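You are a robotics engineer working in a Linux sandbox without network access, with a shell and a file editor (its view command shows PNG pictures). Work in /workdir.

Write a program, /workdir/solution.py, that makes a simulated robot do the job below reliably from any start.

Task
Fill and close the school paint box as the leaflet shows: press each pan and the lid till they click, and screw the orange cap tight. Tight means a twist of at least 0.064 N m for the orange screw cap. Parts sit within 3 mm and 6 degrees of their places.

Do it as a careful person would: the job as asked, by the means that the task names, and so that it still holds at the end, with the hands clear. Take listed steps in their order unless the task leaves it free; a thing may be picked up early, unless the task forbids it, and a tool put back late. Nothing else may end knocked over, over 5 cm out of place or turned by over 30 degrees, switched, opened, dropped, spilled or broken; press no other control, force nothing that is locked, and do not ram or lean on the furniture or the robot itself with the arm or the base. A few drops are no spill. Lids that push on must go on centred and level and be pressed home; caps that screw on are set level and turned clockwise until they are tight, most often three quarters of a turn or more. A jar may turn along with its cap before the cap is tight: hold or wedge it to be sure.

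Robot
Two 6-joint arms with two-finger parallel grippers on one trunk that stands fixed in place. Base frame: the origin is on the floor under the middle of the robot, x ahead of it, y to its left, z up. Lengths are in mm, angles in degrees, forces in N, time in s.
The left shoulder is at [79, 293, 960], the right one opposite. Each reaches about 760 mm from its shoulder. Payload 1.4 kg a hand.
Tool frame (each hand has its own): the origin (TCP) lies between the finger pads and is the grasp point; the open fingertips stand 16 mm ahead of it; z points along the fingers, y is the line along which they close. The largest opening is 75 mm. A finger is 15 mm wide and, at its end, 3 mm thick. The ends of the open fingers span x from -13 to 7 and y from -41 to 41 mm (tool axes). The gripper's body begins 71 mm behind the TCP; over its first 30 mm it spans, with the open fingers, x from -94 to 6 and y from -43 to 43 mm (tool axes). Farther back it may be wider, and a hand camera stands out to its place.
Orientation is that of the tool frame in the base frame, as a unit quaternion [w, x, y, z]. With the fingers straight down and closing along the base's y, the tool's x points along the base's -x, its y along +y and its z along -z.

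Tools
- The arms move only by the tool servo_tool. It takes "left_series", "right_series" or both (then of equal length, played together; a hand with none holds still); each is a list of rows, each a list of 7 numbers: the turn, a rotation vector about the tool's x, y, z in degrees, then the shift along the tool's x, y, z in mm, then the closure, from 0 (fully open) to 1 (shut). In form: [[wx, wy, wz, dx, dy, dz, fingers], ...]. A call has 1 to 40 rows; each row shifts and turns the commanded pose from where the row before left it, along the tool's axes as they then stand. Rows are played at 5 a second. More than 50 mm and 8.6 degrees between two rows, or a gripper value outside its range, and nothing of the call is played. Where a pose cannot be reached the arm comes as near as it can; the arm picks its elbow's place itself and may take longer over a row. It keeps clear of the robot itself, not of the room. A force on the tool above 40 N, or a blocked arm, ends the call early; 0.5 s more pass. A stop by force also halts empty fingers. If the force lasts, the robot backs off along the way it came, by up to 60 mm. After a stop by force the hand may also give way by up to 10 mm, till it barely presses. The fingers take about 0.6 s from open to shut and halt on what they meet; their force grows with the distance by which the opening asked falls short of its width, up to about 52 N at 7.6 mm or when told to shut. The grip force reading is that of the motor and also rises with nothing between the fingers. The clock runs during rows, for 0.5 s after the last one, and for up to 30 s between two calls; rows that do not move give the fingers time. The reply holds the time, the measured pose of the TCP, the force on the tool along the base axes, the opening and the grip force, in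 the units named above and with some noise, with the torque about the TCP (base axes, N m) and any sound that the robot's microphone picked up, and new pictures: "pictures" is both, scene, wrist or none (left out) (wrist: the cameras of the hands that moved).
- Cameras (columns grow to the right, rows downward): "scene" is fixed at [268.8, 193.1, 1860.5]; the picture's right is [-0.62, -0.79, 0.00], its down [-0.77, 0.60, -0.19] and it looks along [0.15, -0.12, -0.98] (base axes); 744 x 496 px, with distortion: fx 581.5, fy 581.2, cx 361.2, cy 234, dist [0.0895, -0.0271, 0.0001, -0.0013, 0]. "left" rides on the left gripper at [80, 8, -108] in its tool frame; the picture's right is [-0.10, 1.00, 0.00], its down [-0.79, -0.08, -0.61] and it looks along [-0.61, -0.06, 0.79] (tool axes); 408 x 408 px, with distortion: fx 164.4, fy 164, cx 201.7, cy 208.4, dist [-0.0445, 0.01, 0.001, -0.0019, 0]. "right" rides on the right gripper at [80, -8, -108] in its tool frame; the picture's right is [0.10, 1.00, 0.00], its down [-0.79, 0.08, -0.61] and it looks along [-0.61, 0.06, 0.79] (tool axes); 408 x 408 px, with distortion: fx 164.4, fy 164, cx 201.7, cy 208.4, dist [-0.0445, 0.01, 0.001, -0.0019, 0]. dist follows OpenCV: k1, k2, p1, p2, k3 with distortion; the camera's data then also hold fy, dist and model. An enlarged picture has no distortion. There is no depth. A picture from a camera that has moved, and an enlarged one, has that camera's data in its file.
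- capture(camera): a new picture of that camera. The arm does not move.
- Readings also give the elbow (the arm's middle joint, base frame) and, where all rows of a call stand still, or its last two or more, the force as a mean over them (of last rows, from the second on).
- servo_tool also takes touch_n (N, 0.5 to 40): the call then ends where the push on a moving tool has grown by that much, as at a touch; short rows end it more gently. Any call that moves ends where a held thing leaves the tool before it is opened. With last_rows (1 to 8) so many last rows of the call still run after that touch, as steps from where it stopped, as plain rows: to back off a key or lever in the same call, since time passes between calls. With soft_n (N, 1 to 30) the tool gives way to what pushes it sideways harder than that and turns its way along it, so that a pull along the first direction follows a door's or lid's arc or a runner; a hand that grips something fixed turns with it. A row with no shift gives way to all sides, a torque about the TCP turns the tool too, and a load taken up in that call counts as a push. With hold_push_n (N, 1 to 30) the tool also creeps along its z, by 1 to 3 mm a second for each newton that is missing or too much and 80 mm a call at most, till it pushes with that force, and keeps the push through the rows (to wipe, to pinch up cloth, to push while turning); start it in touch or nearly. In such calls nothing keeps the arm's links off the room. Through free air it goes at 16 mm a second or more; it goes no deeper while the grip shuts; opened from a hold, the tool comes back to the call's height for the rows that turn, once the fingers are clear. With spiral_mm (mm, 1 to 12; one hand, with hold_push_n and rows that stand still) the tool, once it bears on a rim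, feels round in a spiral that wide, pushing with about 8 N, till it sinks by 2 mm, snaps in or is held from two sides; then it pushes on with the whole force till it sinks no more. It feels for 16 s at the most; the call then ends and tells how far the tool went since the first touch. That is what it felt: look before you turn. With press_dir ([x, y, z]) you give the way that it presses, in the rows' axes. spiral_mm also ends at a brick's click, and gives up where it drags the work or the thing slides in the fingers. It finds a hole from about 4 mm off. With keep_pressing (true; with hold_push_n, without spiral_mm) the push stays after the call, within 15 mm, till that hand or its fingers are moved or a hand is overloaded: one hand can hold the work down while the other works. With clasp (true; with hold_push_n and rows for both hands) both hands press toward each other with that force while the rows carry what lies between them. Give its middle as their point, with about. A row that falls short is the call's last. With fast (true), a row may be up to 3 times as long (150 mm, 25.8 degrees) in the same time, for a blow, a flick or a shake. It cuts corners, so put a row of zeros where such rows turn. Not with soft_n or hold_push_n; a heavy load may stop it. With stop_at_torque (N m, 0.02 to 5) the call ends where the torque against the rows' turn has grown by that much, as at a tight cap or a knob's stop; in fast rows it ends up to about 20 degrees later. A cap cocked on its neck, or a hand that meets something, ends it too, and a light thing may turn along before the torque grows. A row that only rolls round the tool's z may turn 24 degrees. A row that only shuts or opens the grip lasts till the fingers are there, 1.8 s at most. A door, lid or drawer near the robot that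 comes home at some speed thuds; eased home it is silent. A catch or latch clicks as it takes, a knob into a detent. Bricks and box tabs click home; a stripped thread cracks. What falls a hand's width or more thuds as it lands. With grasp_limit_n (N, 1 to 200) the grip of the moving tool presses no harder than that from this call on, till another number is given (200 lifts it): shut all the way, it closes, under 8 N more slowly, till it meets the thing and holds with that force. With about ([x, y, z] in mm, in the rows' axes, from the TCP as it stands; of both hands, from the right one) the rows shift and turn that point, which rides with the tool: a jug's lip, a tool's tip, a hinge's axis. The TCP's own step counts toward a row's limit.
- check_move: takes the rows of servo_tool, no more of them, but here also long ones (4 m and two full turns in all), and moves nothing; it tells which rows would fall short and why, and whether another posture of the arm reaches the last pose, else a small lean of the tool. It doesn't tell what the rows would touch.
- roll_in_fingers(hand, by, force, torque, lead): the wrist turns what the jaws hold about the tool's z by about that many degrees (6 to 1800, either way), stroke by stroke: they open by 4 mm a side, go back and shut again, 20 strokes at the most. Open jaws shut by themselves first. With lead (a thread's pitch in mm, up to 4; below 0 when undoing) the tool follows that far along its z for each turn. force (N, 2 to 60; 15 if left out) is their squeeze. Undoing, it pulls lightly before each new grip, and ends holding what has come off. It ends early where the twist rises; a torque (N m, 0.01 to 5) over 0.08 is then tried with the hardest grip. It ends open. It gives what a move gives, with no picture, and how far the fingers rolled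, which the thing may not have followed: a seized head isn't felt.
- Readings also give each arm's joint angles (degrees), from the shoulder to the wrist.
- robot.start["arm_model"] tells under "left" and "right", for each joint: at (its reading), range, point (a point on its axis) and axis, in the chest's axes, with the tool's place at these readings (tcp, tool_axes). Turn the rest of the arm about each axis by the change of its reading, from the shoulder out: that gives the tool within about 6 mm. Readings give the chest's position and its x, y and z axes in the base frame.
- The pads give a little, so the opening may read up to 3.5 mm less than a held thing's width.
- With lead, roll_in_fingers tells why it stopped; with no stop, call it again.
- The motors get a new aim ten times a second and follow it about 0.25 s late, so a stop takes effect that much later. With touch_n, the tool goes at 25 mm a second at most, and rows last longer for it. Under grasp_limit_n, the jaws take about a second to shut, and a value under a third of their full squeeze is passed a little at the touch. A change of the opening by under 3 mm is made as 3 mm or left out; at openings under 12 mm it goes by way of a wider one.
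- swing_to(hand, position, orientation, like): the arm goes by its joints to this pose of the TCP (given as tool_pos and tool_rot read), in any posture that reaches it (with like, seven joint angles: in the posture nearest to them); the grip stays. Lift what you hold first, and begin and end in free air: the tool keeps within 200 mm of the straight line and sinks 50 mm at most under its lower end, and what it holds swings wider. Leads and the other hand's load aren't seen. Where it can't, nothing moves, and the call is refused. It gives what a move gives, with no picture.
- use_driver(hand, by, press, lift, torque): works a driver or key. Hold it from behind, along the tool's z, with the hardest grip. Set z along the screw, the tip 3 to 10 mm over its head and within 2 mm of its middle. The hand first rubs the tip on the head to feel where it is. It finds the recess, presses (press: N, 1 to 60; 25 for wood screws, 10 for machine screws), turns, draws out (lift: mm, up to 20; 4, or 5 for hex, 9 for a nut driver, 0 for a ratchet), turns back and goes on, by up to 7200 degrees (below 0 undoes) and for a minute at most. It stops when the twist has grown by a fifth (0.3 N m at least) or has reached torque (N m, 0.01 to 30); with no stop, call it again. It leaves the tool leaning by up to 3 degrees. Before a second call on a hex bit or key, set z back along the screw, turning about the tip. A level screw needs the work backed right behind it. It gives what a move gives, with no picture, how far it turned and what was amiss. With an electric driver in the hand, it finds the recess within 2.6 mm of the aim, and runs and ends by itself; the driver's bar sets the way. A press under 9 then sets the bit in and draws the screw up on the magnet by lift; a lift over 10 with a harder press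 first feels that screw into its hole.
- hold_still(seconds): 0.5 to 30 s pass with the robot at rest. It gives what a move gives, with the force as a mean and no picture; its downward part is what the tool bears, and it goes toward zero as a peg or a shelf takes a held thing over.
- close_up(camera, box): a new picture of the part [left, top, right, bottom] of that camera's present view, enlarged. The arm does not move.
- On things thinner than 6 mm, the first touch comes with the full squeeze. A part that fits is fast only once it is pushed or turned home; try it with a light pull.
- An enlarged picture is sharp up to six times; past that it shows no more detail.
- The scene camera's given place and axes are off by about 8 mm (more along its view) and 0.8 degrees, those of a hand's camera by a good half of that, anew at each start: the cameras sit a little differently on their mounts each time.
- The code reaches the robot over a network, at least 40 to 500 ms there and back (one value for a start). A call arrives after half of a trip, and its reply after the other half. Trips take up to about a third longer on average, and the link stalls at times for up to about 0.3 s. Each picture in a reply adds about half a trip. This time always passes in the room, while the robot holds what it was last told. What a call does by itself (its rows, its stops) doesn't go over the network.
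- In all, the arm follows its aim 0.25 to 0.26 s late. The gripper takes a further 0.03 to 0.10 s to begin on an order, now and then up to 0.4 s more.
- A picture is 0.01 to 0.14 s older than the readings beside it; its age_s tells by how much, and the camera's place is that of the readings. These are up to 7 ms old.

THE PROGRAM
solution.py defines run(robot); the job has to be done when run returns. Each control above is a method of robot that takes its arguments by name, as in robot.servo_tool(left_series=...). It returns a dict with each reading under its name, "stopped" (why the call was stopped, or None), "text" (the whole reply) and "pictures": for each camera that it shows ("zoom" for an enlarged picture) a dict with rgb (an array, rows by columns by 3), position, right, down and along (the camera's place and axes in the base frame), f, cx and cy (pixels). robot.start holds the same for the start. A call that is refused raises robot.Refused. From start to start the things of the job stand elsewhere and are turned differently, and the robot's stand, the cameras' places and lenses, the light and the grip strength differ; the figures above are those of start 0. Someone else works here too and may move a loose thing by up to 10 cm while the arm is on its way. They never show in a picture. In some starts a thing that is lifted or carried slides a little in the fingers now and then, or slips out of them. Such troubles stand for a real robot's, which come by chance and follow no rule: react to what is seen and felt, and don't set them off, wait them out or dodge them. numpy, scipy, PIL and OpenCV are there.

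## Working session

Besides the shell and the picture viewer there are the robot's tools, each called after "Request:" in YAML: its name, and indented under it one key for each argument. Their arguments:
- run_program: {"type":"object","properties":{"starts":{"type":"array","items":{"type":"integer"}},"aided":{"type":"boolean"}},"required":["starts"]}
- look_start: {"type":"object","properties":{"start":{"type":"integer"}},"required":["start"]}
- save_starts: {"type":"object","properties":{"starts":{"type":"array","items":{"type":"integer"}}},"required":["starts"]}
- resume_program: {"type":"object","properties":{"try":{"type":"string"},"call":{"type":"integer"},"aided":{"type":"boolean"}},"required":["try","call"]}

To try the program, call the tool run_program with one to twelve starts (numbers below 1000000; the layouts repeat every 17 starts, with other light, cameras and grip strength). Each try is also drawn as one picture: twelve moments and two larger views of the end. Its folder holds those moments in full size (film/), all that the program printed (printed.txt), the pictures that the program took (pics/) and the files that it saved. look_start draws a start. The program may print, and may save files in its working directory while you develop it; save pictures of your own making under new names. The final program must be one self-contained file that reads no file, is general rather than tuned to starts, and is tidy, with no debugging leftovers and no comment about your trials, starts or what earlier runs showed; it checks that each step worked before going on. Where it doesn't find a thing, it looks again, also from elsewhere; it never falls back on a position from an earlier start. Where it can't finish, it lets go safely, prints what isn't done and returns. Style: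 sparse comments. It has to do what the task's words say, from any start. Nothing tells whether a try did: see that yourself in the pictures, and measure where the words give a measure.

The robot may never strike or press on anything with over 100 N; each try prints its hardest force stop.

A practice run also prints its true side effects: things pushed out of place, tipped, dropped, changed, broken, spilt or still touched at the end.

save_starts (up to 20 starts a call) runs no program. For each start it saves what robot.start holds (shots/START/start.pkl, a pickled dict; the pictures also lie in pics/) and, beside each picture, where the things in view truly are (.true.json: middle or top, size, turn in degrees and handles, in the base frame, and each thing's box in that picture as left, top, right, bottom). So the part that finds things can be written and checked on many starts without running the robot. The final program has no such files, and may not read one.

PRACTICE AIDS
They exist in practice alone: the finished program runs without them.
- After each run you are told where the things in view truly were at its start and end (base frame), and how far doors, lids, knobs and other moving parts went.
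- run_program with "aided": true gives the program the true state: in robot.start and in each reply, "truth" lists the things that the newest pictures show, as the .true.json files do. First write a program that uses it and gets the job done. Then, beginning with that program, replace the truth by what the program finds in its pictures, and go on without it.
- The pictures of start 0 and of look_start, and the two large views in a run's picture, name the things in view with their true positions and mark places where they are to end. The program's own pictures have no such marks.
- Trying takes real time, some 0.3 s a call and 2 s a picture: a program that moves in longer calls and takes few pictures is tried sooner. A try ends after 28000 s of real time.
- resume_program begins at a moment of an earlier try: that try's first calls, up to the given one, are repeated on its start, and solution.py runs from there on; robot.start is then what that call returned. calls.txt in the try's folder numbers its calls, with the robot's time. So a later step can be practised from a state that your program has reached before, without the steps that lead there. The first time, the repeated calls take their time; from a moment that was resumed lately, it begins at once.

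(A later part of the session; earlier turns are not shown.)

Request:
run_program:
  starts: [0]

```text
start 0: the program ran to its end; ended at 45 s after 41 calls; force stops 0; side effects: none; picture: runs/003_start0/film.png
truly, at the start (base frame, mm): paint brush middle [500.0, 370.0, 764.0], turned -90.0 degrees; yellow dabber middle [498.0, 531.0, 753.0], turned 6.0 degrees; green eraser middle [430.0, 461.0, 759.0], turned 41.0 degrees; square water well middle [433.0, 316.0, 764.0], turned 68.0 degrees; white paint pan middle [392.0, -104.0, 747.0], turned 85.0 degrees; yellow paint pan middle [427.0, -224.0, 759.0], turned -144.0 degrees; orange paint pan middle [610.0, -287.0, 759.0], turned 130.0 degrees; red paint pan middle [669.0, -146.0, 759.0], turned -32.0 degrees; pink paint pan middle [513.0, -235.0, 759.0], turned -23.0 degrees; purple paint pan middle [559.0, -308.0, 759.0], turned 111.0 degrees; blue paint pan middle [392.0, -311.0, 747.0], turned -42.0 degrees; teal paint pan middle [678.0, -258.0, 759.0], turned 148.0 degrees; green paint pan middle [524.0, -110.0, 759.0], turned 35.0 degrees; brown paint pan middle [608.0, -107.0, 759.0], turned 25.0 degrees; grey paint pan middle [393.0, -156.0, 751.0], turned 162.0 degrees; black paint pan middle [575.0, -202.0, 759.0], turned 94.0 degrees
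truly, at the end (base frame, mm): paint brush middle [500.0, 370.0, 764.0], turned -90.0 degrees; yellow dabber middle [498.0, 531.0, 753.0], turned 6.0 degrees; green eraser middle [430.0, 461.0, 759.0], turned 41.0 degrees; square water well middle [433.0, 316.0, 764.0], turned 68.0 degrees; white paint pan middle [392.0, -104.0, 747.0], turned 85.0 degrees; yellow paint pan middle [427.0, -224.0, 759.0], turned -144.0 degrees; orange paint pan middle [610.0, -287.0, 759.0], turned 130.0 degrees; red paint pan middle [669.0, -146.0, 759.0], turned -32.0 degrees; pink paint pan middle [513.0, -235.0, 759.0], turned -23.0 degrees; purple paint pan middle [559.0, -308.0, 759.0], turned 111.0 degrees; blue paint pan middle [392.0, -311.0, 747.0], turned -42.0 degrees; teal paint pan middle [678.0, -258.0, 759.0], turned 148.0 degrees; green paint pan middle [524.0, -110.0, 759.0], turned 35.0 degrees; brown paint pan middle [608.0, -107.0, 759.0], turned 25.0 degrees; grey paint pan middle [393.0, -156.0, 751.0], turned 162.0 degrees; black paint pan middle [575.0, -202.0, 759.0], turned 94.0 degrees
-73.8, 936.2]
right_tool_rot: [0.053, 0.001, 0.998, 0.028]
right_wrist_force: [6.8, 3.5, 1.0]
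right_moment: [0.23, -0.39, 0.04]
right_gripper_width: 75.0
right_gripper_force: 0.0
right_joint angles: [26.9, 50.9, 0.0, 40.6, 81.6, 90.0, 26.9]
right_elbow: [261.0, -198.0, 1125.8]
right hand out of reach, approached as far as the arm can: row 2 (row 2: joint 4 at its end (1 is at the shoulder); short by 21.0 mm and 0.0 degrees)
right joints allow a turn about the tool's z of: [90.0, -10.0]
chest position: [0.0, -0.1, 960.0]
chest axes: [[1.0, 0.0, 0.0], [0.0, 1.0, 0.0], [0.0, 0.0, 1.0]]
1.93 times; it has an f, cx and cy of its own (408, 408, 3) 0.49184393882751465
0.95 times; it has an f, cx and cy of its own (408, 408, 3)
2.00 times; it has an f, cx and cy of its own (408, 408, 3)
right n 4 cmd [500.  80. 860.] err [ -37.4 -153.5   75.3] [ 3.1  -5.96  0.  ] F [0.8, 0.0, -1.8] [0.26, -0.42, -0.02] None t 41.2 real 0.9
3.87 times; it has an f, cx and cy of its own (408, 408, 3)
right n 5 cmd [480.  80. 860.] err [ -17.4 -153.6   75.4] [  3.02 -40.96  -0.95] F [-1.1, -0.7, -2.5] [0.27, -0.47, 0.0] None t 43.4 real 1.2
time: 43.4
left_tool_pos: [299.3, 399.3, 965.6]
left_tool_rot: [0.0, -0.003, 1.0, 0.002]
left_wrist_force: [0.1, -0.4, -0.6]
left_moment: [0.06, 0.01, 0.01]
left_gripper_width: 75.0
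left_gripper_force: 0.0
left_joint angles: [-19.3, 6.2, 0.0, 101.3, 72.4, 90.2, -19.0]
left_elbow: [106.0, 316.0, 1222.0]
right_tool_pos: [462.6, -73.6, 935.4]
right_tool_rot: [0.052, 0.0, 0.998, 0.027]
right_wrist_force: [-1.1, -0.7, -2.5]
right_moment: [0.27, -0.47, 0.0]
right_gripper_width: 75.0
right_gripper_force: 0.1
right_joint angles: [26.9, 51.0, 0.0, 40.7, 81.5, 90.0, 26.9]
right_elbow: [261.0, -198.0, 1125.8]
right hand out of reach, approached as far as the arm can: row 1 (row 1: joint 4 at its end (1 is at the shoulder); short by 3.0 mm and 7.0 degrees)
right joints allow a turn about the tool's z of: [90.0, -10.0]
chest position: [0.0, -0.1, 960.0]
chest axes: [[1.0, 0.0, 0.0], [0.0, 1.0, 0.0], [0.0, 0.0, 1.0]]
1.91 times; it has an f, cx and cy of its own (408, 408, 3)
{'stopped': None, 'text': 'right hand would fall short: row 1 (row 1: joint 4 at its end (1 is at the shoulder); short by 491.0 mm and 0.0 degrees; no clear posture reaches the last pose from here)', 'right hand would fall short': 'row 1 (row 1: joint 4 at its end (1 is at the shoulder); short by 491.0 mm and 0.0 degrees; no clear posture reaches the last pose from here)', 'pictures': {}}
```

```bash
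cd /workdir; d=$(ls -d runs/*|tail -1); cat $d/printed.txt; ls $d/pics
```

```text
left n 7 cmd [300. 400. 966.] err [-1.4 -0.6 -0.8] [0.23 0.23 0.34] F [-2.8, -2.3, -2.7] [0.04, 0.01, 0.06] None t 2.1 real 0.8
time: 2.1
left_tool_pos: [298.6, 399.4, 965.2]
left_tool_rot: [-0.002, -0.003, 1.0, 0.002]
left_wrist_force: [-2.8, -2.3, -2.7]
left_moment: [0.04, 0.01, 0.06]
left_gripper_width: 75.0
left_gripper_force: 0.0
left_joint angles: [-19.3, 6.2, 0.0, 101.5, 72.5, 90.2, -19.0]
left_elbow: [106.0, 316.0, 1222.0]
right_tool_pos: [275.0, -447.7, 963.2]
right_tool_rot: [-0.001, -0.001, 1.0, -0.004]
right_wrist_force: [-0.5, 0.2, -0.1]
right_moment: [-0.03, 0.01, -0.02]
right_gripper_width: 75.0
right_gripper_force: 0.1
right_joint angles: [-29.4, 5.7, 0.0, 102.5, 71.7, 90.5, -29.4]
right_elbow: [100.0, -323.0, 1223.0]
left joints allow a turn about the tool's z of: [100.0, -140.0]
chest position: [0.0, -0.1, 960.0]
chest axes: [[1.0, 0.0, 0.0], [0.0, 1.0, 0.0], [0.0, 0.0, 1.0]]
right n 12 cmd [ 450. -100.  950.] err [ 9.3 -8.6 -6.2] [ 2.06 -4.47  0.  ] F [-7.0, -3.4, -4.3] [0.23, -0.46, -0.01] None t 5.4 real 1.1
right n 1 cmd [ 450. -100.  950.] err [10.1 -8.3 -5.3] [ 2.18 -4.7   0.  ] F [-5.9, -3.4, -4.1] [0.23, -0.43, 0.04] None t 6.4 real 0.6
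right n 1 cmd [ 450. -100.  950.] err [10.2 -8.3 -5.2] [ 2.18 -4.7   0.  ] F [-6.5, -1.9, -4.7] [0.21, -0.41, 0.0] None t 7.4 real 0.3
right n 1 cmd [ 452. -100.  950.] err [14.1 -6.1 -1.4] [ 2.75 -5.96  0.  ] F [-4.3, -1.7, -3.4] [0.27, -0.47, 0.02] None t 8.4 real 0.3
right n 1 cmd [ 454. -100.  950.] err [14.3 -6.9 -3.4] [ 2.87 -6.08 -0.11] F [6.5, 3.6, 1.2] [0.13, -0.45, -0.08] None t 9.4 real 0.3
right n 1 cmd [ 456. -100.  950.] err [ 9.5 -8.1 -6.3] [ 2.41 -5.27 -0.11] F [0.7, 0.9, -0.8] [0.17, -0.42, -0.05] None t 10.5 real 0.3
right n 1 cmd [ 458. -100.  950.] err [ 7.5 -8.1 -6.3] [ 2.41 -5.27 -0.11] F [0.5, 0.4, -0.1] [0.18, -0.4, 0.04] None t 11.5 real 0.6
right n 1 cmd [ 456. -100.  950.] err [ 6.6 -9.  -6. ] [ 2.18 -4.93 -0.11] F [1.5, 0.7, -0.9] [0.17, -0.38, -0.05] None t 12.5 real 0.3
right n 1 cmd [ 454. -100.  950.] err [  3.3 -11.1  -5.8] [ 1.95 -4.13  0.  ] F [2.0, 0.9, -1.0] [0.13, -0.31, 0.0] None t 13.5 real 0.3
right n 1 cmd [ 452. -100.  950.] err [ -0.3 -12.8  -5.6] [ 1.61 -3.33  0.11] F [2.9, 1.8, 0.9] [0.06, -0.27, -0.01] None t 14.5 real 0.6
right n 1 cmd [ 450. -100.  950.] err [ -2.2 -14.1  -5.3] [ 1.26 -2.75  0.  ] F [1.6, 0.5, -0.5] [0.07, -0.19, 0.0] None t 15.6 real 0.3
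right n 1 cmd [ 448. -100.  950.] err [ -5.  -15.8  -5. ] [ 1.15 -2.06  0.  ] F [2.3, 0.6, -0.2] [0.07, -0.12, 0.0] None t 16.8 real 0.6
right n 1 cmd [ 446. -100.  950.] err [ -5.8 -16.3  -5.1] [ 0.92 -1.72  0.  ] F [3.8, 1.1, 0.9] [0.08, -0.12, 0.02] None t 17.8 real 0.3
right n 1 cmd [ 444. -100.  950.] err [ -8.7 -17.5  -4.4] [ 0.57 -1.15  0.  ] F [3.3, 1.0, 1.0] [0.02, -0.06, 0.03] None t 18.8 real 0.4
right n 1 cmd [ 442. -100.  950.] err [-12.  -19.3  -4.7] [ 0.34 -0.34  0.  ] F [-0.7, -1.2, -0.5] [0.01, 0.0, 0.04] None t 19.9 real 0.3
right n 1 cmd [442. -98. 950.] err [-11.7 -18.5  -2.6] [ 0.46 -0.8   0.11] F [-1.1, -1.1, -0.4] [0.05, -0.04, -0.01] None t 20.9 real 0.3
right n 1 cmd [442. -96. 950.] err [ -9.9 -17.9  -0.3] [ 0.8  -1.38  0.  ] F [-1.8, -1.0, -0.3] [0.05, -0.09, 0.01] None t 21.9 real 0.6
right n 1 cmd [442. -94. 950.] err [-10.3 -18.2  -0.9] [ 0.8  -1.38  0.  ] F [-2.9, -1.1, -0.8] [0.03, -0.05, 0.03] None t 22.9 real 0.3
right n 1 cmd [442. -92. 950.] err [ -8.  -16.6  -1.3] [ 1.03 -1.83  0.  ] F [-3.1, -1.8, -1.3] [0.07, -0.15, 0.02] None t 23.9 real 0.4
right n 1 cmd [442. -90. 950.] err [ -8.1 -17.   -1.3] [ 1.15 -1.83  0.  ] F [-2.4, -0.7, -1.5] [0.06, -0.06, 0.05] None t 24.9 real 0.4
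right n 1 cmd [442. -92. 950.] err [ -7.6 -16.1  -1.6] [ 1.03 -1.83 -0.11] F [2.2, 0.0, 0.0] [0.06, -0.06, -0.03] None t 26.0 real 0.3
right n 1 cmd [442. -94. 950.] err [ -8.3 -15.9  -3.5] [ 0.8  -1.38 -0.23] F [6.6, 2.8, 1.6] [0.02, 0.0, -0.01] None t 27.0 real 0.5
right n 1 cmd [442. -96. 950.] err [ -9.7 -15.7  -3.9] [ 0.69 -1.15 -0.23] F [1.9, 1.0, 0.0] [0.05, -0.06, -0.02] None t 28.0 real 0.3
right n 1 cmd [442. -98. 950.] err [-11.6 -15.9  -4.6] [ 0.46 -0.69 -0.11] F [3.2, 1.0, 0.5] [0.02, -0.03, -0.02] None t 29.0 real 0.4
right n 1 cmd [ 442. -100.  950.] err [-11.7 -16.4  -4.2] [ 0.34 -0.57 -0.11] F [1.6, 2.0, 0.4] [0.01, 0.01, -0.02] None t 30.1 real 0.4
right n 1 cmd [ 442. -100.  952.] err [-10.5 -16.2  -4.3] [ 0.57 -0.92 -0.11] F [2.0, 1.2, -0.5] [0.03, -0.12, -0.03] None t 31.1 real 0.3
right n 1 cmd [ 442. -100.  954.] err [ -8.7 -15.8  -4.1] [ 0.8  -1.38 -0.23] F [2.4, 2.6, -0.2] [0.07, -0.1, -0.03] None t 32.1 real 0.5
right n 1 cmd [ 442. -100.  956.] err [ -7.1 -14.8  -4.4] [ 1.03 -1.95 -0.11] F [-2.0, -0.7, -1.0] [0.07, -0.13, -0.02] None t 33.1 real 0.3
right n 1 cmd [ 442. -100.  958.] err [ -4.3 -13.6  -2.6] [ 1.37 -2.75 -0.11] F [-1.9, -1.0, -2.8] [0.1, -0.21, -0.02] None t 34.1 real 0.4
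right n 1 cmd [ 442. -100.  960.] err [ -3.3 -13.1  -2.9] [ 1.49 -3.09 -0.11] F [-2.6, -1.2, -1.8] [0.1, -0.2, -0.02] None t 35.2 real 0.3
right n 1 cmd [ 442. -100.  962.] err [  0.  -10.9  -1.9] [ 1.83 -4.01  0.  ] F [-6.3, -2.8, -4.3] [0.12, -0.35, 0.02] None t 36.2 real 0.4
right n 7 cmd [500.  80. 860.] err [ -37.6 -153.8   76.2] [ 3.21 -6.08 -0.11] F [6.8, 3.5, 1.0] [0.23, -0.39, 0.04] None t 37.4 real 1.5
time: 37.4
left_tool_pos: [299.2, 399.5, 965.6]
left_tool_rot: [0.0, -0.003, 1.0, 0.002]
left_wrist_force: [-0.4, -0.4, 0.0]
left_moment: [0.03, 0.0, 0.0]
left_gripper_width: 75.0
left_gripper_force: 0.0
left_joint angles: [-19.3, 6.2, 0.0, 101.4, 72.4, 90.2, -19.0]
left_elbow: [106.0, 316.0, 1222.0]
right_tool_pos: [462.4, -73.8, 936.2]
right_tool_rot: [0.053, 0.001, 0.998, 0.028]
right_wrist_force: [6.8, 3.5, 1.0]
right_moment: [0.23, -0.39, 0.04]
right_gripper_width: 75.0
right_gripper_force: 0.0
right_joint angles: [26.9, 50.9, 0.0, 40.6, 81.6, 90.0, 26.9]
right_elbow: [261.0, -198.0, 1125.8]
right hand out of reach, approached as far as the arm can: row 2 (row 2: joint 4 at its end (1 is at the shoulder); short by 21.0 mm and 0.0 degrees)
right joints allow a turn about the tool's z of: [90.0, -10.0]
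chest position: [0.0, -0.1, 960.0]
chest axes: [[1.0, 0.0, 0.0], [0.0, 1.0, 0.0], [0.0, 0.0, 1.0]]
1.93 times; it has an f, cx and cy of its own (408, 408, 3) 0.49184393882751465
0.95 times; it has an f, cx and cy of its own (408, 408, 3)
2.00 times; it has an f, cx and cy of its own (408, 408, 3)
right n 4 cmd [500.  80. 860.] err [ -37.4 -153.5   75.3] [ 3.1  -5.96  0.  ] F [0.8, 0.0, -1.8] [0.26, -0.42, -0.02] None t 41.2 real 0.9
3.87 times; it has an f, cx and cy of its own (408, 408, 3)
right n 5 cmd [480.  80. 860.] err [ -17.4 -153.6   75.4] [  3.02 -40.96  -0.95] F [-1.1, -0.7, -2.5] [0.27, -0.47, 0.0] None t 43.4 real 1.2
time: 43.4
left_tool_pos: [299.3, 399.3, 965.6]
left_tool_rot: [0.0, -0.003, 1.0, 0.002]
left_wrist_force: [0.1, -0.4, -0.6]
left_moment: [0.06, 0.01, 0.01]
left_gripper_width: 75.0
left_gripper_force: 0.0
left_joint angles: [-19.3, 6.2, 0.0, 101.3, 72.4, 90.2, -19.0]
left_elbow: [106.0, 316.0, 1222.0]
right_tool_pos: [462.6, -73.6, 935.4]
right_tool_rot: [0.052, 0.0, 0.998, 0.027]
right_wrist_force: [-1.1, -0.7, -2.5]
right_moment: [0.27, -0.47, 0.0]
right_gripper_width: 75.0
right_gripper_force: 0.1
right_joint angles: [26.9, 51.0, 0.0, 40.7, 81.5, 90.0, 26.9]
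right_elbow: [261.0, -198.0, 1125.8]
right hand out of reach, approached as far as the arm can: row 1 (row 1: joint 4 at its end (1 is at the shoulder); short by 3.0 mm and 7.0 degrees)
right joints allow a turn about the tool's z of: [90.0, -10.0]
chest position: [0.0, -0.1, 960.0]
chest axes: [[1.0, 0.0, 0.0], [0.0, 1.0, 0.0], [0.0, 0.0, 1.0]]
1.91 times; it has an f, cx and cy of its own (408, 408, 3)
{'stopped': None, 'text': 'right hand would fall short: row 1 (row 1: joint 4 at its end (1 is at the shoulder); short by 491.0 mm and 0.0 degrees; no clear posture reaches the last pose from here)', 'right hand would fall short': 'row 1 (row 1: joint 4 at its end (1 is at the shoulder); short by 491.0 mm and 0.0 degrees; no clear posture reaches the last pose from here)', 'pictures': {}}
000_left.json
000_left.png
000_right.json
000_right.png
000_scene.json
000_scene.png
040_right.json
040_right.png
040_scene.json
040_scene.png
041_zoom.json
041_zoom.png
042_zoom.json
042_zoom.png
043_zoom.json
043_zoom.png
044_right.json
044_right.png
045_zoom.json
045_zoom.png
046_right.json
046_right.png
046_scene.json
046_scene.png
047_zoom.json
047_zoom.png
```

```bash
cd /workdir; python3 - <<'E'
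from PIL import Image
import numpy as np
d='runs/003_start0/pics/'
ims=[np.array(Image.open(d+n+'.png').convert('RGB')) for n in ['040_right','041_zoom','042_zoom','043_zoom','044_right','045_zoom']]
Image.fromarray(np.vstack([np.hstack(ims[:3]),np.hstack(ims[3:])])).save('/tmp/a.png')
E
cat runs/003_start0/pics/04[123]_zoom.json
python3 - <<'E'
import pickle, numpy as np
for i in (0,1,5,8):
    s=pickle.load(open(f'/workdir/shots/{i}/start.pkl','rb'))
    print(i, s['arm_model'])
    for c in ('left','right'): print({k:v for k,v in s['pictures'][c].items() if k!='rgb'})
E
pip list 2>/dev/null; which gcc g++ cc
```

```text
{"position": [371.7, -87.0, 1035.0], "right": [-0.0984, 0.9942, 0.0435], "down": [0.7178, 0.0407, 0.6951], "along": [0.6893, 0.0996, -0.7176], "f": 317.1, "cx": 198.2, "cy": 213.5, "age_s": 0.126}{"position": [371.7, -87.0, 1035.0], "right": [-0.0984, 0.9942, 0.0434], "down": [0.7178, 0.0407, 0.6951], "along": [0.6893, 0.0996, -0.7176], "f": 156.3, "cx": 199.8, "cy": 209.4, "age_s": 0.116}{"position": [371.7, -87.0, 1035.0], "right": [-0.0984, 0.9942, 0.0434], "down": [0.7178, 0.0407, 0.695], "along": [0.6893, 0.0996, -0.7176], "f": 328.2, "cx": 206.7, "cy": 221.4, "age_s": 0.119}0 {'left': {'at': [19.02, 17.63, 0.0, 87.35, 75.07, 90.26, 19.11], 'range': [[-148.0, 173.0], [-88.0, 118.0], [0.0, 0.0], [2.0, 175.0], [-88.0, 88.0], [2.0, 178.0], [-118.0, 118.0]], 'point': [[60.0, 300.0, -40.9], [78.9, 293.5, 0.0], [78.9, 293.5, 0.0], [154.5, 267.4, 251.6], [392.9, 185.2, 246.3], [430.2, 172.4, 172.2], [392.9, 185.4, 137.0]], 'axis': [[0.0, 0.0, -1.0], [0.3259, 0.9454, 0.0], [0.0, 0.0, 0.0], [0.3259, 0.9454, 0.0], [0.3259, 0.9454, 0.0], [0.9454, -0.3259, -0.0008], [-0.0007, -0.0045, 1.0]], 'slides': [False, False, False, False, False, False, False], 'tcp':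 [349.0, 185.9, 5.9], 'tool_axes': [[-1.0, -0.0016, -0.0007], [-0.0016, 1.0, 0.0045], [0.0007, 0.0045, -1.0]]}, 'right': {'at': [-29.41, 5.66, 0.0, 102.48, 71.74, 90.53, -29.45], 'range': [[-148.0, 173.0], [-88.0, 118.0], [0.0, 0.0], [2.0, 175.0], [-88.0, 88.0], [2.0, 178.0], [-118.0, 118.0]], 'point': [[60.0, -300.0, -40.9], [77.4, -309.8, 0.0], [77.4, -309.8, 0.0], [100.1, -322.6, 262.7], [319.2, -446.1, 243.5], [353.7, -465.6, 169.5], [319.2, -446.5, 134.2]], 'axis': [[0.0, 0.0, 1.0], [0.4911, 0.8711, 0.0], [0.0, 0.0, 0.0], [0.4911, 0.8711, 0.0], [0.4911, 0.8711, 0.0], [-0.8711, 0.4911, -0.0021], [-0.0027, -0.0091, -1.0]], 'slides': [False, False, False, False, False, False, False], 'tcp': [274.9, -447.7, 3.3], 'tool_axes': [[-1.0, -0.0007, 0.0028], [-0.0007, 1.0, -0.0091], [-0.0027, -0.0091, -1.0]]}}
{'position': array([ 269. ,  193. , 1073.4]), 'right': array([0.0958, 0.9954, 0.0039]), 'down': array([ 0.7866, -0.0781,  0.6126]), 'along': array([ 0.6101, -0.0556, -0.7904]), 'f': 164.4, 'cx': 201.7, 'cy': 208.4, 'fy': 164.0, 'dist': array([-0.0445,  0.01  ,  0.001 , -0.0019,  0.    ]), 'model': 'radial', 'age_s': 0.103}
{'position': array([ 195.5, -454.3, 1072.4]), 'right': array([-0.098 ,  0.9952, -0.0093]), 'down': array([0.7885, 0.0833, 0.6094]), 'along': array([ 0.6073,  0.0523, -0.7928]), 'f': 164.4, 'cx': 201.7, 'cy': 208.4, 'fy': 164.0, 'dist': array([-0.0445,  0.01  ,  0.001 , -0.0019,  0.    ]), 'model': 'radial', 'age_s': 0.116}
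1 {'left': {'at': [-29.83, 4.53, 0.0, 96.5, 78.55, 90.62, -29.77], 'range': [[-148.0, 173.0], [-88.0, 118.0], [0.0, 0.0], [2.0, 175.0], [-88.0, 88.0], [2.0, 178.0], [-118.0, 118.0]], 'point': [[60.0, 300.0, -40.9], [77.4, 309.9, 0.0], [77.4, 309.9, 0.0], [95.5, 320.3, 263.2], [314.0, 445.6, 275.2], [348.8, 465.6, 201.5], [314.5, 446.4, 165.9]], 'axis': [[0.0, 0.0, -1.0], [-0.4974, 0.8675, 0.0], [0.0, 0.0, 0.0], [-0.4974, 0.8675, 0.0], [-0.4974, 0.8675, 0.0], [0.8675, 0.4973, 0.0074], [-0.001, -0.0131, 0.9999]], 'slides': [False, False, False, False, False, False, False], 'tcp': [270.7, 448.0, 34.9], 'tool_axes': [[-1.0, -0.0011, -0.001], [-0.0011, 0.9999, 0.0131], [0.001, 0.0131, -0.9999]]}, 'right': {'at': [17.11, 14.83, 0.0, 91.0, 74.35, 89.8, 17.11], 'range': [[-148.0, 173.0], [-88.0, 118.0], [0.0, 0.0], [2.0, 175.0], [-88.0, 88.0], [2.0, 178.0], [-118.0, 118.0]], 'point': [[60.0, -300.0, -40.9], [79.1, -294.1, 0.0], [79.1, -294.1, 0.0], [143.7, -274.2, 255.2], [384.6, -200.1, 246.1], [422.1, -188.5, 172.0], [384.3, -200.1, 136.8]], 'axis': [[0.0, 0.0, 1.0], [-0.2942, 0.9558, 0.0], [0.0, 0.0, 0.0], [-0.2942, 0.9558, 0.0], [-0.2942, 0.9558, 0.0], [-0.9558, -0.2942, 0.0031], [-0.004, 0.0023, -1.0]], 'slides': [False, False, False, False, False, False, False], 'tcp': [339.7, -199.8, 6.0], 'tool_axes': [[-1.0, 0.0001, 0.004], [0.0001, 1.0, 0.0023], [-0.004, 0.0023, -1.0]]}}
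{'position': array([ 190.8,  454.2, 1102.4]), 'right': array([0.0954, 0.9954, 0.0132]), 'down': array([ 0.7865, -0.0835,  0.612 ]), 'along': array([ 0.6102, -0.0481, -0.7908]), 'f': 164.4, 'cx': 201.7, 'cy': 208.4, 'fy': 164.0, 'dist': array([-0.0445,  0.01  ,  0.001 , -0.0019,  0.    ]), 'model': 'radial', 'age_s': 0.031}
{'position': array([ 260.5, -207.8, 1074.6]), 'right': array([-0.0986,  0.9951,  0.0032]), 'down': array([0.7894, 0.0763, 0.6092]), 'along': array([ 0.606 ,  0.0626, -0.793 ]), 'f': 164.4, 'cx': 201.7, 'cy': 208.4, 'fy': 164.0, 'dist': array([-0.0445,  0.01  ,  0.001 , -0.0019,  0.    ]), 'model': 'radial', 'age_s': 0.039}
5 {'left': {'at': [28.91, 12.35, 0.0, 94.04, 73.69, 89.77, 29.03], 'range': [[-148.0, 173.0], [-88.0, 118.0], [0.0, 0.0], [2.0, 175.0], [-88.0, 88.0], [2.0, 178.0], [-118.0, 118.0]], 'point': [[60.0, 300.0, -40.9], [77.5, 290.3, 0.0], [77.5, 290.3, 0.0], [126.9, 263.0, 257.9], [347.5, 141.2, 246.3], [382.0, 122.2, 172.3], [347.3, 141.2, 137.0]], 'axis': [[0.0, 0.0, -1.0], [0.4835, 0.8754, 0.0], [0.0, 0.0, 0.0], [0.4835, 0.8754, 0.0], [0.4835, 0.8754, 0.0], [0.8754, -0.4835, -0.0015], [0.0032, 0.0027, 1.0]], 'slides': [False, False, False, False, False, False, False], 'tcp': [302.9, 140.7, 6.2], 'tool_axes': [[-1.0, -0.0021, 0.0032], [-0.0021, 1.0, -0.0027], [-0.0032, -0.0027, -1.0]]}, 'right': {'at': [30.93, 15.48, 0.0, 90.05, 74.42, 89.62, 30.89], 'range': [[-148.0, 173.0], [-88.0, 118.0], [0.0, 0.0], [2.0, 175.0], [-88.0, 88.0], [2.0, 178.0], [-118.0, 118.0]], 'point': [[60.0, -300.0, -40.9], [77.1, -289.7, 0.0], [77.1, -289.7, 0.0], [137.6, -253.5, 254.4], [353.9, -123.9, 246.6], [387.8, -103.6, 172.6], [353.8, -123.7, 137.3]], 'axis': [[0.0, 0.0, 1.0], [-0.514, 0.8578, 0.0], [0.0, 0.0, 0.0], [-0.514, 0.8578, 0.0], [-0.514, 0.8578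, 0.0], [-0.8578, -0.514, -0.0008], [-0.0027, 0.006, -1.0]], 'slides': [False, False, False, False, False, False, False], 'tcp': [309.5, -122.9, 6.4], 'tool_axes': [[-1.0, -0.0006, 0.0027], [-0.0006, 1.0, 0.006], [-0.0027, 0.006, -1.0]]}}
{'position': array([ 223.5,  148.9, 1073.9]), 'right': array([ 0.0947,  0.9955, -0.0034]), 'down': array([ 0.7888, -0.0729,  0.6103]), 'along': array([ 0.6073, -0.0604, -0.7922]), 'f': 164.4, 'cx': 201.7, 'cy': 208.4, 'fy': 164.0, 'dist': array([-0.0445,  0.01  ,  0.001 , -0.0019,  0.    ]), 'model': 'radial', 'age_s': 0.053}
{'position': array([ 230.1, -131.4, 1075.1]), 'right': array([-0.0993,  0.9951,  0.0054]), 'down': array([0.7881, 0.0753, 0.6108]), 'along': array([ 0.6074,  0.0648, -0.7918]), 'f': 164.4, 'cx': 201.7, 'cy': 208.4, 'fy': 164.0, 'dist': array([-0.0445,  0.01  ,  0.001 , -0.0019,  0.    ]), 'model': 'radial', 'age_s': 0.049}
8 {'left': {'at': [31.86, 16.99, 0.0, 88.06, 74.81, 89.74, 31.75], 'range': [[-148.0, 173.0], [-88.0, 118.0], [0.0, 0.0], [2.0, 175.0], [-88.0, 88.0], [2.0, 178.0], [-118.0, 118.0]], 'point': [[60.0, 300.0, -40.9], [77.0, 289.4, 0.0], [77.0, 289.4, 0.0], [142.5, 248.7, 252.5], [356.7, 115.6, 246.8], [390.4, 94.6, 172.9], [356.8, 115.3, 137.5]], 'axis': [[0.0, 0.0, -1.0], [0.5279, 0.8493, 0.0], [0.0, 0.0, 0.0], [0.5279, 0.8493, 0.0], [0.5279, 0.8493, 0.0], [0.8493, -0.5279, 0.0025], [0.0003, 0.0052, 1.0]], 'slides': [False, False, False, False, False, False, False], 'tcp': [312.8, 114.7, 6.5], 'tool_axes': [[-1.0, 0.002, 0.0003], [0.002, 1.0, -0.0052], [-0.0003, -0.0052, -1.0]]}, 'right': {'at': [-39.63, 4.0, 0.0, 93.21, 82.41, 90.53, -39.58], 'range': [[-148.0, 173.0], [-88.0, 118.0], [0.0, 0.0], [2.0, 175.0], [-88.0, 88.0], [2.0, 178.0], [-118.0, 118.0]], 'point': [[60.0, -300.0, -40.9], [75.4,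 -312.7, 0.0], [75.4, -312.7, 0.0], [89.6, -324.5, 263.4], [282.6, -484.3, 292.1], [313.4, -509.8, 218.4], [282.9, -485.0, 182.9]], 'axis': [[0.0, 0.0, 1.0], [0.6378, 0.7702, 0.0], [0.0, 0.0, 0.0], [0.6378, 0.7702, 0.0], [0.6378, 0.7702, 0.0], [-0.7702, 0.6378, -0.0067], [-0.0007, -0.0115, -0.9999]], 'slides': [False, False, False, False, False, False, False], 'tcp': [238.8, -486.5, 51.9], 'tool_axes': [[-1.0, 0.0008, 0.0007], [0.0008, 0.9999, -0.0115], [-0.0007, -0.0115, -0.9999]]}}
{'position': array([ 232.7,  123.4, 1074.1]), 'right': array([ 0.0995,  0.9951, -0.0044]), 'down': array([ 0.7865, -0.0759,  0.6129]), 'along': array([ 0.6095, -0.0645, -0.7902]), 'f': 164.4, 'cx': 201.7, 'cy': 208.4, 'fy': 164.0, 'dist': array([-0.0445,  0.01  ,  0.001 , -0.0019,  0.    ]), 'model': 'radial', 'age_s': 0.032}
{'position': array([ 159.5, -493. , 1120.8]), 'right': array([-0.0969,  0.9952, -0.0106]), 'down': array([0.787 , 0.0832, 0.6114]), 'along': array([ 0.6093,  0.0508, -0.7913]), 'f': 164.4, 'cx': 201.7, 'cy': 208.4, 'fy': 164.0, 'dist': array([-0.0445,  0.01  ,  0.001 , -0.0019,  0.    ]), 'model': 'radial', 'age_s': 0.019}which: no gcc in (/usr/local/sbin:/usr/local/bin:/usr/sbin:/usr/bin:/sbin:/bin)
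which: no g++ in (/usr/local/sbin:/usr/local/bin:/usr/sbin:/usr/bin:/sbin:/bin)
which: no cc in (/usr/local/sbin:/usr/local/bin:/usr/sbin:/usr/bin:/sbin:/bin)
```

View /tmp/a.png

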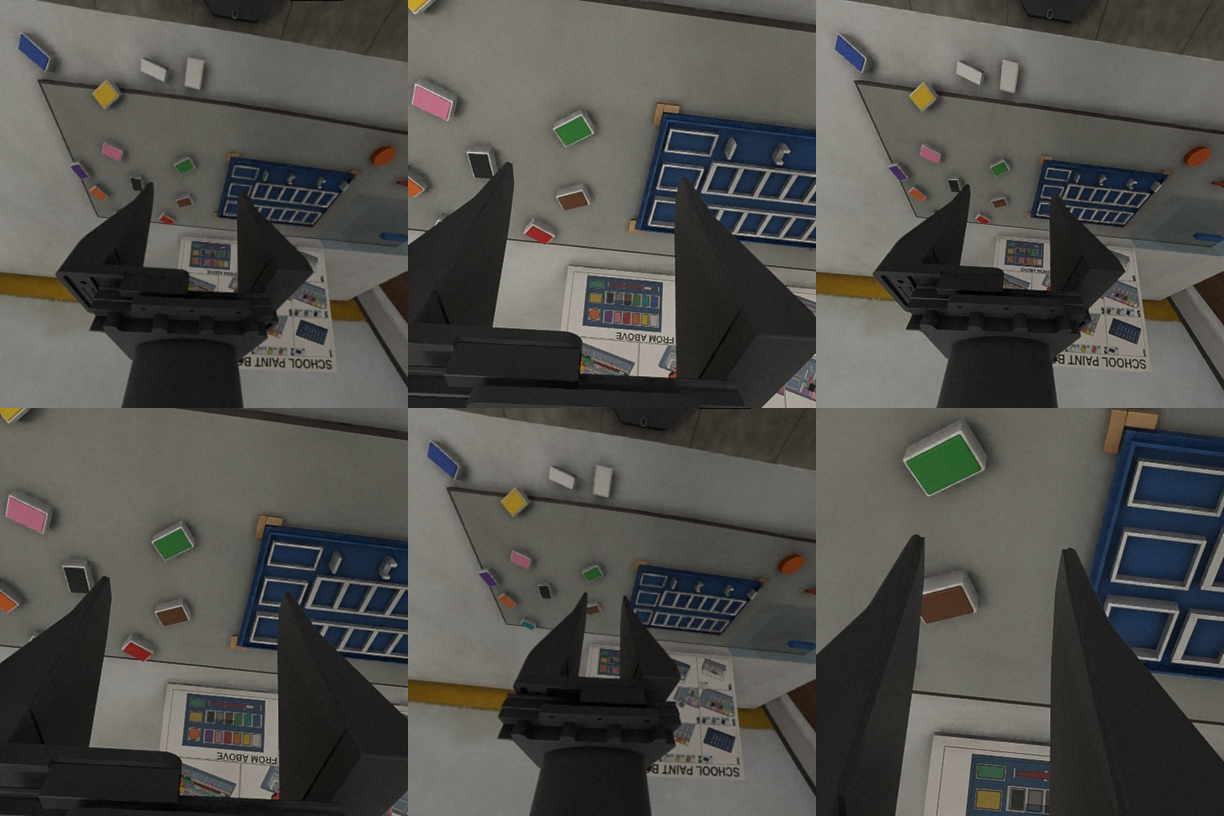

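```bash
cd /workdir; cat > dev/kin0.py <<'E'
import numpy as np, pickle
from scipy.spatial.transform import Rotation as Ro
s=pickle.load(open('shots/0/start.pkl','rb'))
def fk_model(m,q):
    p=np.array(m['tcp']); R=np.array(m['tool_axes']).T
    pts=[np.array(x) for x in m['point']]
    for j in range(6,-1,-1):
        a=np.array(m['axis'][j])
        if not a.any(): continue
        Q=Ro.from_rotvec(a/np.linalg.norm(a)*np.radians(q[j]-m['at'][j])).as_matrix()
        c=np.array(m['point'][j])
        p=c+Q@(p-c); R=Q@R
        for k in range(j+1,7): pts[k]=c+Q@(pts[k]-c)
    return p,R,pts
np.set_printoptions(precision=3,suppress=True)
for i in (0,1,5,8):
  s=pickle.load(open(f'shots/{i}/start.pkl','rb'))
  for h in ('left','right'):
    p,R,pts=fk_model(s['arm_model'][h],[0,0,0,90,90,90,0]); print(h,p,R.ravel(),np.array(pts)[[1,3,4,5,6]].ravel().round(1))
E
python3 dev/kin0.py
```

```text
left [281.028 299.96   83.695] [-1. -0.  0. -0.  1. -0. -0. -0. -1.] [ 80.  300.    0.   80.  300.  264.  325.  300.  324.1 364.5 300.  250.
 325.  300.  214.8]
right [ 281.005 -299.989   83.722] [-1.  0.  0. -0.  1. -0.  0. -0. -1.] [  80.  -300.     0.    80.  -300.   264.   325.  -300.   324.   364.5
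 -300.   250.   324.9 -300.   214.7]
left [281.076 299.964  83.721] [-1. -0.  0. -0.  1.  0. -0.  0. -1.] [ 80.  299.9   0.   80.  300.  264.  325.  300.  324.  364.6 300.  250.
 325.  300.  214.7]
right [ 280.958 -300.071   83.72 ] [-1.  0. -0.  0.  1. -0.  0. -0. -1.] [  80.  -300.    -0.    80.  -300.   264.   325.  -300.   324.   364.5
 -300.   250.   325.  -300.1  214.7]
left [280.991 299.985  83.742] [-1.  0. -0. -0.  1.  0.  0.  0. -1.] [ 80.  300.    0.   80.  300.  264.  325.  300.  324.  364.5 300.  250.
 325.  300.  214.7]
right [ 281.006 -299.983   83.668] [-1.  0. -0.  0.  1. -0.  0. -0. -1.] [  80.  -300.     0.    80.  -300.   264.   325.  -300.   324.   364.5
 -300.   250.   325.  -300.   214.7]
left [281.038 299.949  83.674] [-1.  0.  0.  0.  1. -0. -0. -0. -1.] [ 80.  300.   -0.   80.  300.  264.  325.  300.  324.  364.5 300.  250.
 325.  300.  214.7]
right [ 280.958 -300.026   83.717] [-1. -0.  0. -0.  1. -0. -0. -0. -1.] [  80.  -300.     0.    80.  -300.   264.   325.  -300.   324.   364.5
 -300.   250.   324.9 -300.   214.8]
```

```bash
cd /workdir; mkdir -p src; cat > dev/kin.py <<'E'
import numpy as np
from scipy.spatial.transform import Rotation as Ro
def rot(axis,deg):
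    a=np.asarray(axis,float); return Ro.from_rotvec(a/np.linalg.norm(a)*np.radians(deg)).as_matrix()
X,Y,Z=np.eye(3)
DOWN=np.diag([-1.,1,-1])
SG={'left':1,'right':-1}
def ik(h,p,R):
    w=p-166.3*R[:,2]-44*R[:,0]-np.array([60,300*SG[h],960.])
    az=np.arctan2(w[1],w[0]); c,s=np.cos(az),np.sin(az)
    Rl=np.array([[c,s,0],[-s,c,0],[0,0,1]])@R
    z=Rl[:,2]
    pitch=np.arctan2(z[0],-z[2])
    side=np.arcsin(np.clip(z[1],-1,1))
    a5=np.array([np.cos(pitch),0,np.sin(pitch)])
    roll=np.arctan2(Rl[:,1]@a5,-Rl[:,0]@a5)
    r=np.hypot(w[0],w[1])-20-74*np.sin(pitch); hh=w[2]+74*np.cos(pitch)
    d=np.hypot(r,hh); L1,L2=264,np.hypot(245,60)
    if d>L1+L2: return None
    b=np.arccos((d*d-L1*L1-L2*L2)/(2*L1*L2))
    q1=np.arctan2(r,hh)-np.arctan2(L2*np.sin(b),L1+L2*np.cos(b))
    q3=b+np.arctan2(60,245)
    q4=np.pi-q1-q3+np.pi/2-pitch-np.pi/2+0
    q=np.degrees([az,q1,q3,q4,side,roll]); return q,d
E
cat > dev/reach.py <<'E'
import sys; sys.path.insert(0,'dev')
from kin import *
import pickle
np.set_printoptions(precision=1,suppress=True,linewidth=200)
for i in (0,1):
  s=pickle.load(open(f'shots/{i}/start.pkl','rb'))
  for h in SG:
    q=s[h+'_tool_rot']; print(ik(h,np.array(s[h+'_tool_pos']),Ro.from_quat([*q[1:],q[0]]).as_matrix()), s[h+'_joint angles'])
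# max radius for right arm along +x, by tilt and z
for yaw in (0,45,90):
  print('yaw',yaw)
  for z in (755,775,800,830,860,900,950):
    out=[]
    for t in (-40,-20,0,10,20,30,40):
        R=rot(Z,yaw)@rot(Y,-t)@DOWN
        ok=[x for x in range(150,900,5) if (k:=ik('right',np.array([x,-300,z]),R)) and abs(k[0][3])<79 and k[1]<508 and k[0][2]<170]
        out.append(f'{t}:{ok[0]-60}-{ok[-1]-60}' if ok else f'{t}:none')
    print(z,out)
E
python3 dev/reach.py
```

```text
(array([-19. ,  17.6,  87.3,  75.2,   0.3, -19.1]), np.float64(413.562445579105)) [19.0, 17.6, 0.0, 87.3, 75.1, 90.3, 19.1]
(array([-29.4,   5.8, 102.4,  71.8,  -0.5, -29.5]), np.float64(369.4043345558645)) [-29.4, 5.7, 0.0, 102.5, 71.7, 90.5, -29.5]
(array([29.8,  4.5, 96.5, 78.5,  0.6, 29.7]), np.float64(387.3665167299383)) [-29.8, 4.5, 0.0, 96.5, 78.5, 90.6, -29.8]
(array([17.1, 14.8, 91. , 74.4,  0.2, 17.1]), np.float64(403.3950327702453)) [17.1, 14.8, 0.0, 91.0, 74.3, 89.8, 17.1]
yaw 0
755 ['-40:90-275', '-20:90-385', '0:90-480', '10:120-520', '20:165-565', '30:210-605', '40:250-645']
775 ['-40:90-265', '-20:90-380', '0:90-480', '10:110-520', '20:155-565', '30:200-605', '40:245-645']
800 ['-40:90-250', '-20:90-365', '0:90-475', '10:90-515', '20:135-560', '30:185-605', '40:235-645']
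830 ['-40:90-225', '-20:90-350', '0:90-470', '10:90-510', '20:90-555', '30:140-600', '40:210-640']
860 ['-40:90-190', '-20:90-325', '0:90-455', '10:90-505', '20:90-545', '30:90-590', '40:90-635']
900 ['-40:90-120', '-20:90-270', '0:90-430', '10:90-490', '20:90-535', '30:90-580', '40:90-625']
950 ['-40:none', '-20:none', '0:90-375', '10:90-455', '20:90-510', '30:90-555', '40:90-605']
yaw 45
755 ['-40:90-325', '-20:90-425', '0:90-490', '10:120-525', '20:150-555', '30:175-580', '40:195-610']
775 ['-40:90-315', '-20:90-415', '0:90-490', '10:110-520', '20:140-550', '30:165-580', '40:185-610']
800 ['-40:90-300', '-20:90-405', '0:90-485', '10:90-515', '20:115-550', '30:145-575', '40:165-605']
830 ['-40:90-275', '-20:90-390', '0:90-480', '10:90-510', '20:90-540', '30:90-570', '40:90-600']
860 ['-40:90-245', '-20:90-365', '0:90-470', '10:90-505', '20:90-535', '30:90-565', '40:90-595']
900 ['-40:90-170', '-20:90-320', '0:90-440', '10:90-490', '20:90-520', '30:90-550', '40:100-585']
950 ['-40:none', '-20:none', '0:90-385', '10:90-445', '20:90-500', '30:105-530', '40:120-565']
yaw 90
755 ['-40:90-490', '-20:90-510', '0:115-520', '10:120-525', '20:115-525', '30:95-520', '40:90-510']
775 ['-40:90-490', '-20:90-510', '0:105-520', '10:110-520', '20:105-520', '30:90-515', '40:90-510']
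800 ['-40:90-485', '-20:90-510', '0:90-515', '10:90-520', '20:90-515', '30:90-515', '40:90-505']
830 ['-40:90-480', '-20:90-505', '0:90-510', '10:90-510', '20:90-510', '30:90-505', '40:90-490']
860 ['-40:90-465', '-20:90-490', '0:90-500', '10:90-500', '20:90-495', '30:90-485', '40:90-470']
900 ['-40:90-430', '-20:90-460', '0:90-470', '10:90-470', '20:90-465', '30:105-455', '40:130-435']
950 ['-40:165-355', '-20:125-405', '0:120-415', '10:125-415', '20:145-405', '30:180-385', '40:250-325']/workdir/dev/kin.py:20: RuntimeWarning: invalid value encountered in arccos
  b=np.arccos((d*d-L1*L1-L2*L2)/(2*L1*L2))
```

```bash
cd /workdir; cat > dev/base.py <<'E'
import numpy as np, pickle, time
from scipy.spatial.transform import Rotation as Ro
np.set_printoptions(precision=2,suppress=True,linewidth=200)
def rot(axis,deg):
    a=np.asarray(axis,float); return Ro.from_rotvec(a/np.linalg.norm(a)*np.radians(deg)).as_matrix()
X,Y,Z=np.eye(3)
DOWN=np.diag([-1.,1,-1])
def ori(yaw=0,tilt=0): return rot(Z,yaw)@rot(Y,-tilt)@DOWN
def pose(r,h):
    q=r[h+'_tool_rot']; return np.array(r[h+'_tool_pos']), Ro.from_quat([q[1],q[2],q[3],q[0]]).as_matrix()
class Bot:
    def __init__(s,robot):
        s.robot=robot; s.r=robot.start
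        s.cmd={h:pose(s.r,h) for h in ('left','right')}; s.g={'left':0,'right':0}; s.log=[]
    def go(s,h,p=None,R=None,g=None,n=None,pad=0,quiet=False,**kw):
        p0,R0=s.cmd[h]; p=p0 if p is None else np.array(p,float); R=R0 if R is None else R
        if g is not None: s.g[h]=g
        rv=Ro.from_matrix(R0.T@R).as_rotvec()
        n=n or int(max(1,np.ceil(np.linalg.norm(p-p0)/30),np.ceil(np.degrees(np.linalg.norm(rv))/7)))
        rows=[];Rc=R0
        for i in range(n):
            rows.append([*np.degrees(rv/n),*(Rc.T@(p-p0)/n),s.g[h]]); Rc=Rc@Ro.from_rotvec(rv/n).as_matrix()
        rows+=[[0]*6+[s.g[h]]]*pad
        r=s.robot.servo_tool(**{h+'_series':[[float(v) for v in x] for x in rows]},**kw); s.r=r
        s.cmd[h]=(p,R)
        pm,Rm=pose(r,h)
        extra=[l for l in r['text'].split('\n') if not l.startswith(('time','left_','right_','chest','left joints','right joints'))]
        if not quiet: print(h[0],'n',n,'cmd',p.round(1),'err',(pm-p).round(1),np.degrees(Ro.from_matrix(Rm@R.T).as_rotvec()).round(1),'F',r[h+'_wrist_force'],r[h+'_moment'],'w',r[h+'_gripper_width'],r[h+'_gripper_force'],r['stopped'] or '','t',r['time'],extra or '')
        return r
    def zoom(s,h,cx=204,cy=204,half=204,tag=''):
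        z=s.robot.close_up(camera=h,box=[int(cx-half),int(cy-half),int(cx+half),int(cy+half)])['pictures']['zoom']
        s.log.append(dict(tag=tag,h=h,pic=z,cmd=s.cmd.get(h),r={k:v for k,v in s.r.items() if k not in('pictures','text')}))
        return z
    def zoom_at(s,h,P,half,tag=''):
        c=s.robot.capture(camera=h)['pictures'][h] if 0 else None
        p,R=pose(s.r,h); sg=1 if h=='left' else -1
        C=p+R@np.array([80,8*sg,-108]); A=R@np.array([[-.1*sg,1,0],[-.79,-.08*sg,-.61],[-.61,-.06*sg,.79]]).T
        v=A.T@(np.array(P)-C); x=v[:2]/v[2]; x=x*(1-.0445*(x@x)+.01*(x@x)**2)
        u=np.clip(x*164.4+[201.7,208.4],half,408-half)
        return s.zoom(h,u[0],u[1],half,tag)
    def save(s,name='log.pkl'): pickle.dump(s.log,open(name,'wb'))
E
cat > dev/e2.py <<'E'
def run(robot):
    b=Bot(robot)
    b.go('right',[300,-400,930],ori(0,0))
    b.go('left',[300,400,930],ori(0,0))
    for box in ([300,200,560,380],):
        pass
    C=np.array([400,85,760.])
    k=0
    for p,yaw,tilt in [([400,85,880],0,0),([440,85,860],0,-15),([380,85,840],0,15),([400,85,830],-40,0),([400,85,830],-90,0),([400,85,830],40,0),([400,85,830],70,0),([380,30,810],0,0),([380,140,810],0,0),([420,85,810],0,30),([450,20,810],0,-10),([450,140,810],0,-10)]:
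        b.go('left',p,ori(yaw,tilt),pad=1)
        b.zoom('left',tag=f'full{k}')
        b.zoom_at('left',C,110,tag=f'box{k}')
        for dy in (-75,0,75):
            b.zoom_at('left',C+[0,dy,0],60,tag=f'part{k}')
        k+=1
    b.go('left',[400,85,850],ori(0,0),pad=1)
    for d in ([0,0,0],[1,0,0],[1,0,0],[1,0,0],[1,0,0],[-1,0,0],[-1,0,0],[-1,0,0],[-1,0,0],[-1,0,0],[-1,0,0],[-1,0,0],[-1,0,0],[0,1,0],[0,1,0],[0,1,0],[0,1,0],[0,1,0],[0,-1,0],[0,-1,0],[0,-1,0],[0,-1,0],[0,-1,0],[0,0,1],[0,0,1],[0,0,1],[0,0,1],[0,0,-1],[0,0,-1],[0,0,-1],[0,0,-1]):
        b.go('left',b.cmd['left'][0]+np.array(d)*1.0)
        b.zoom_at('left',C,110,tag='step')
    b.save()
E
cat dev/base.py dev/e2.py > solution.py
```

```text
(no output)
```

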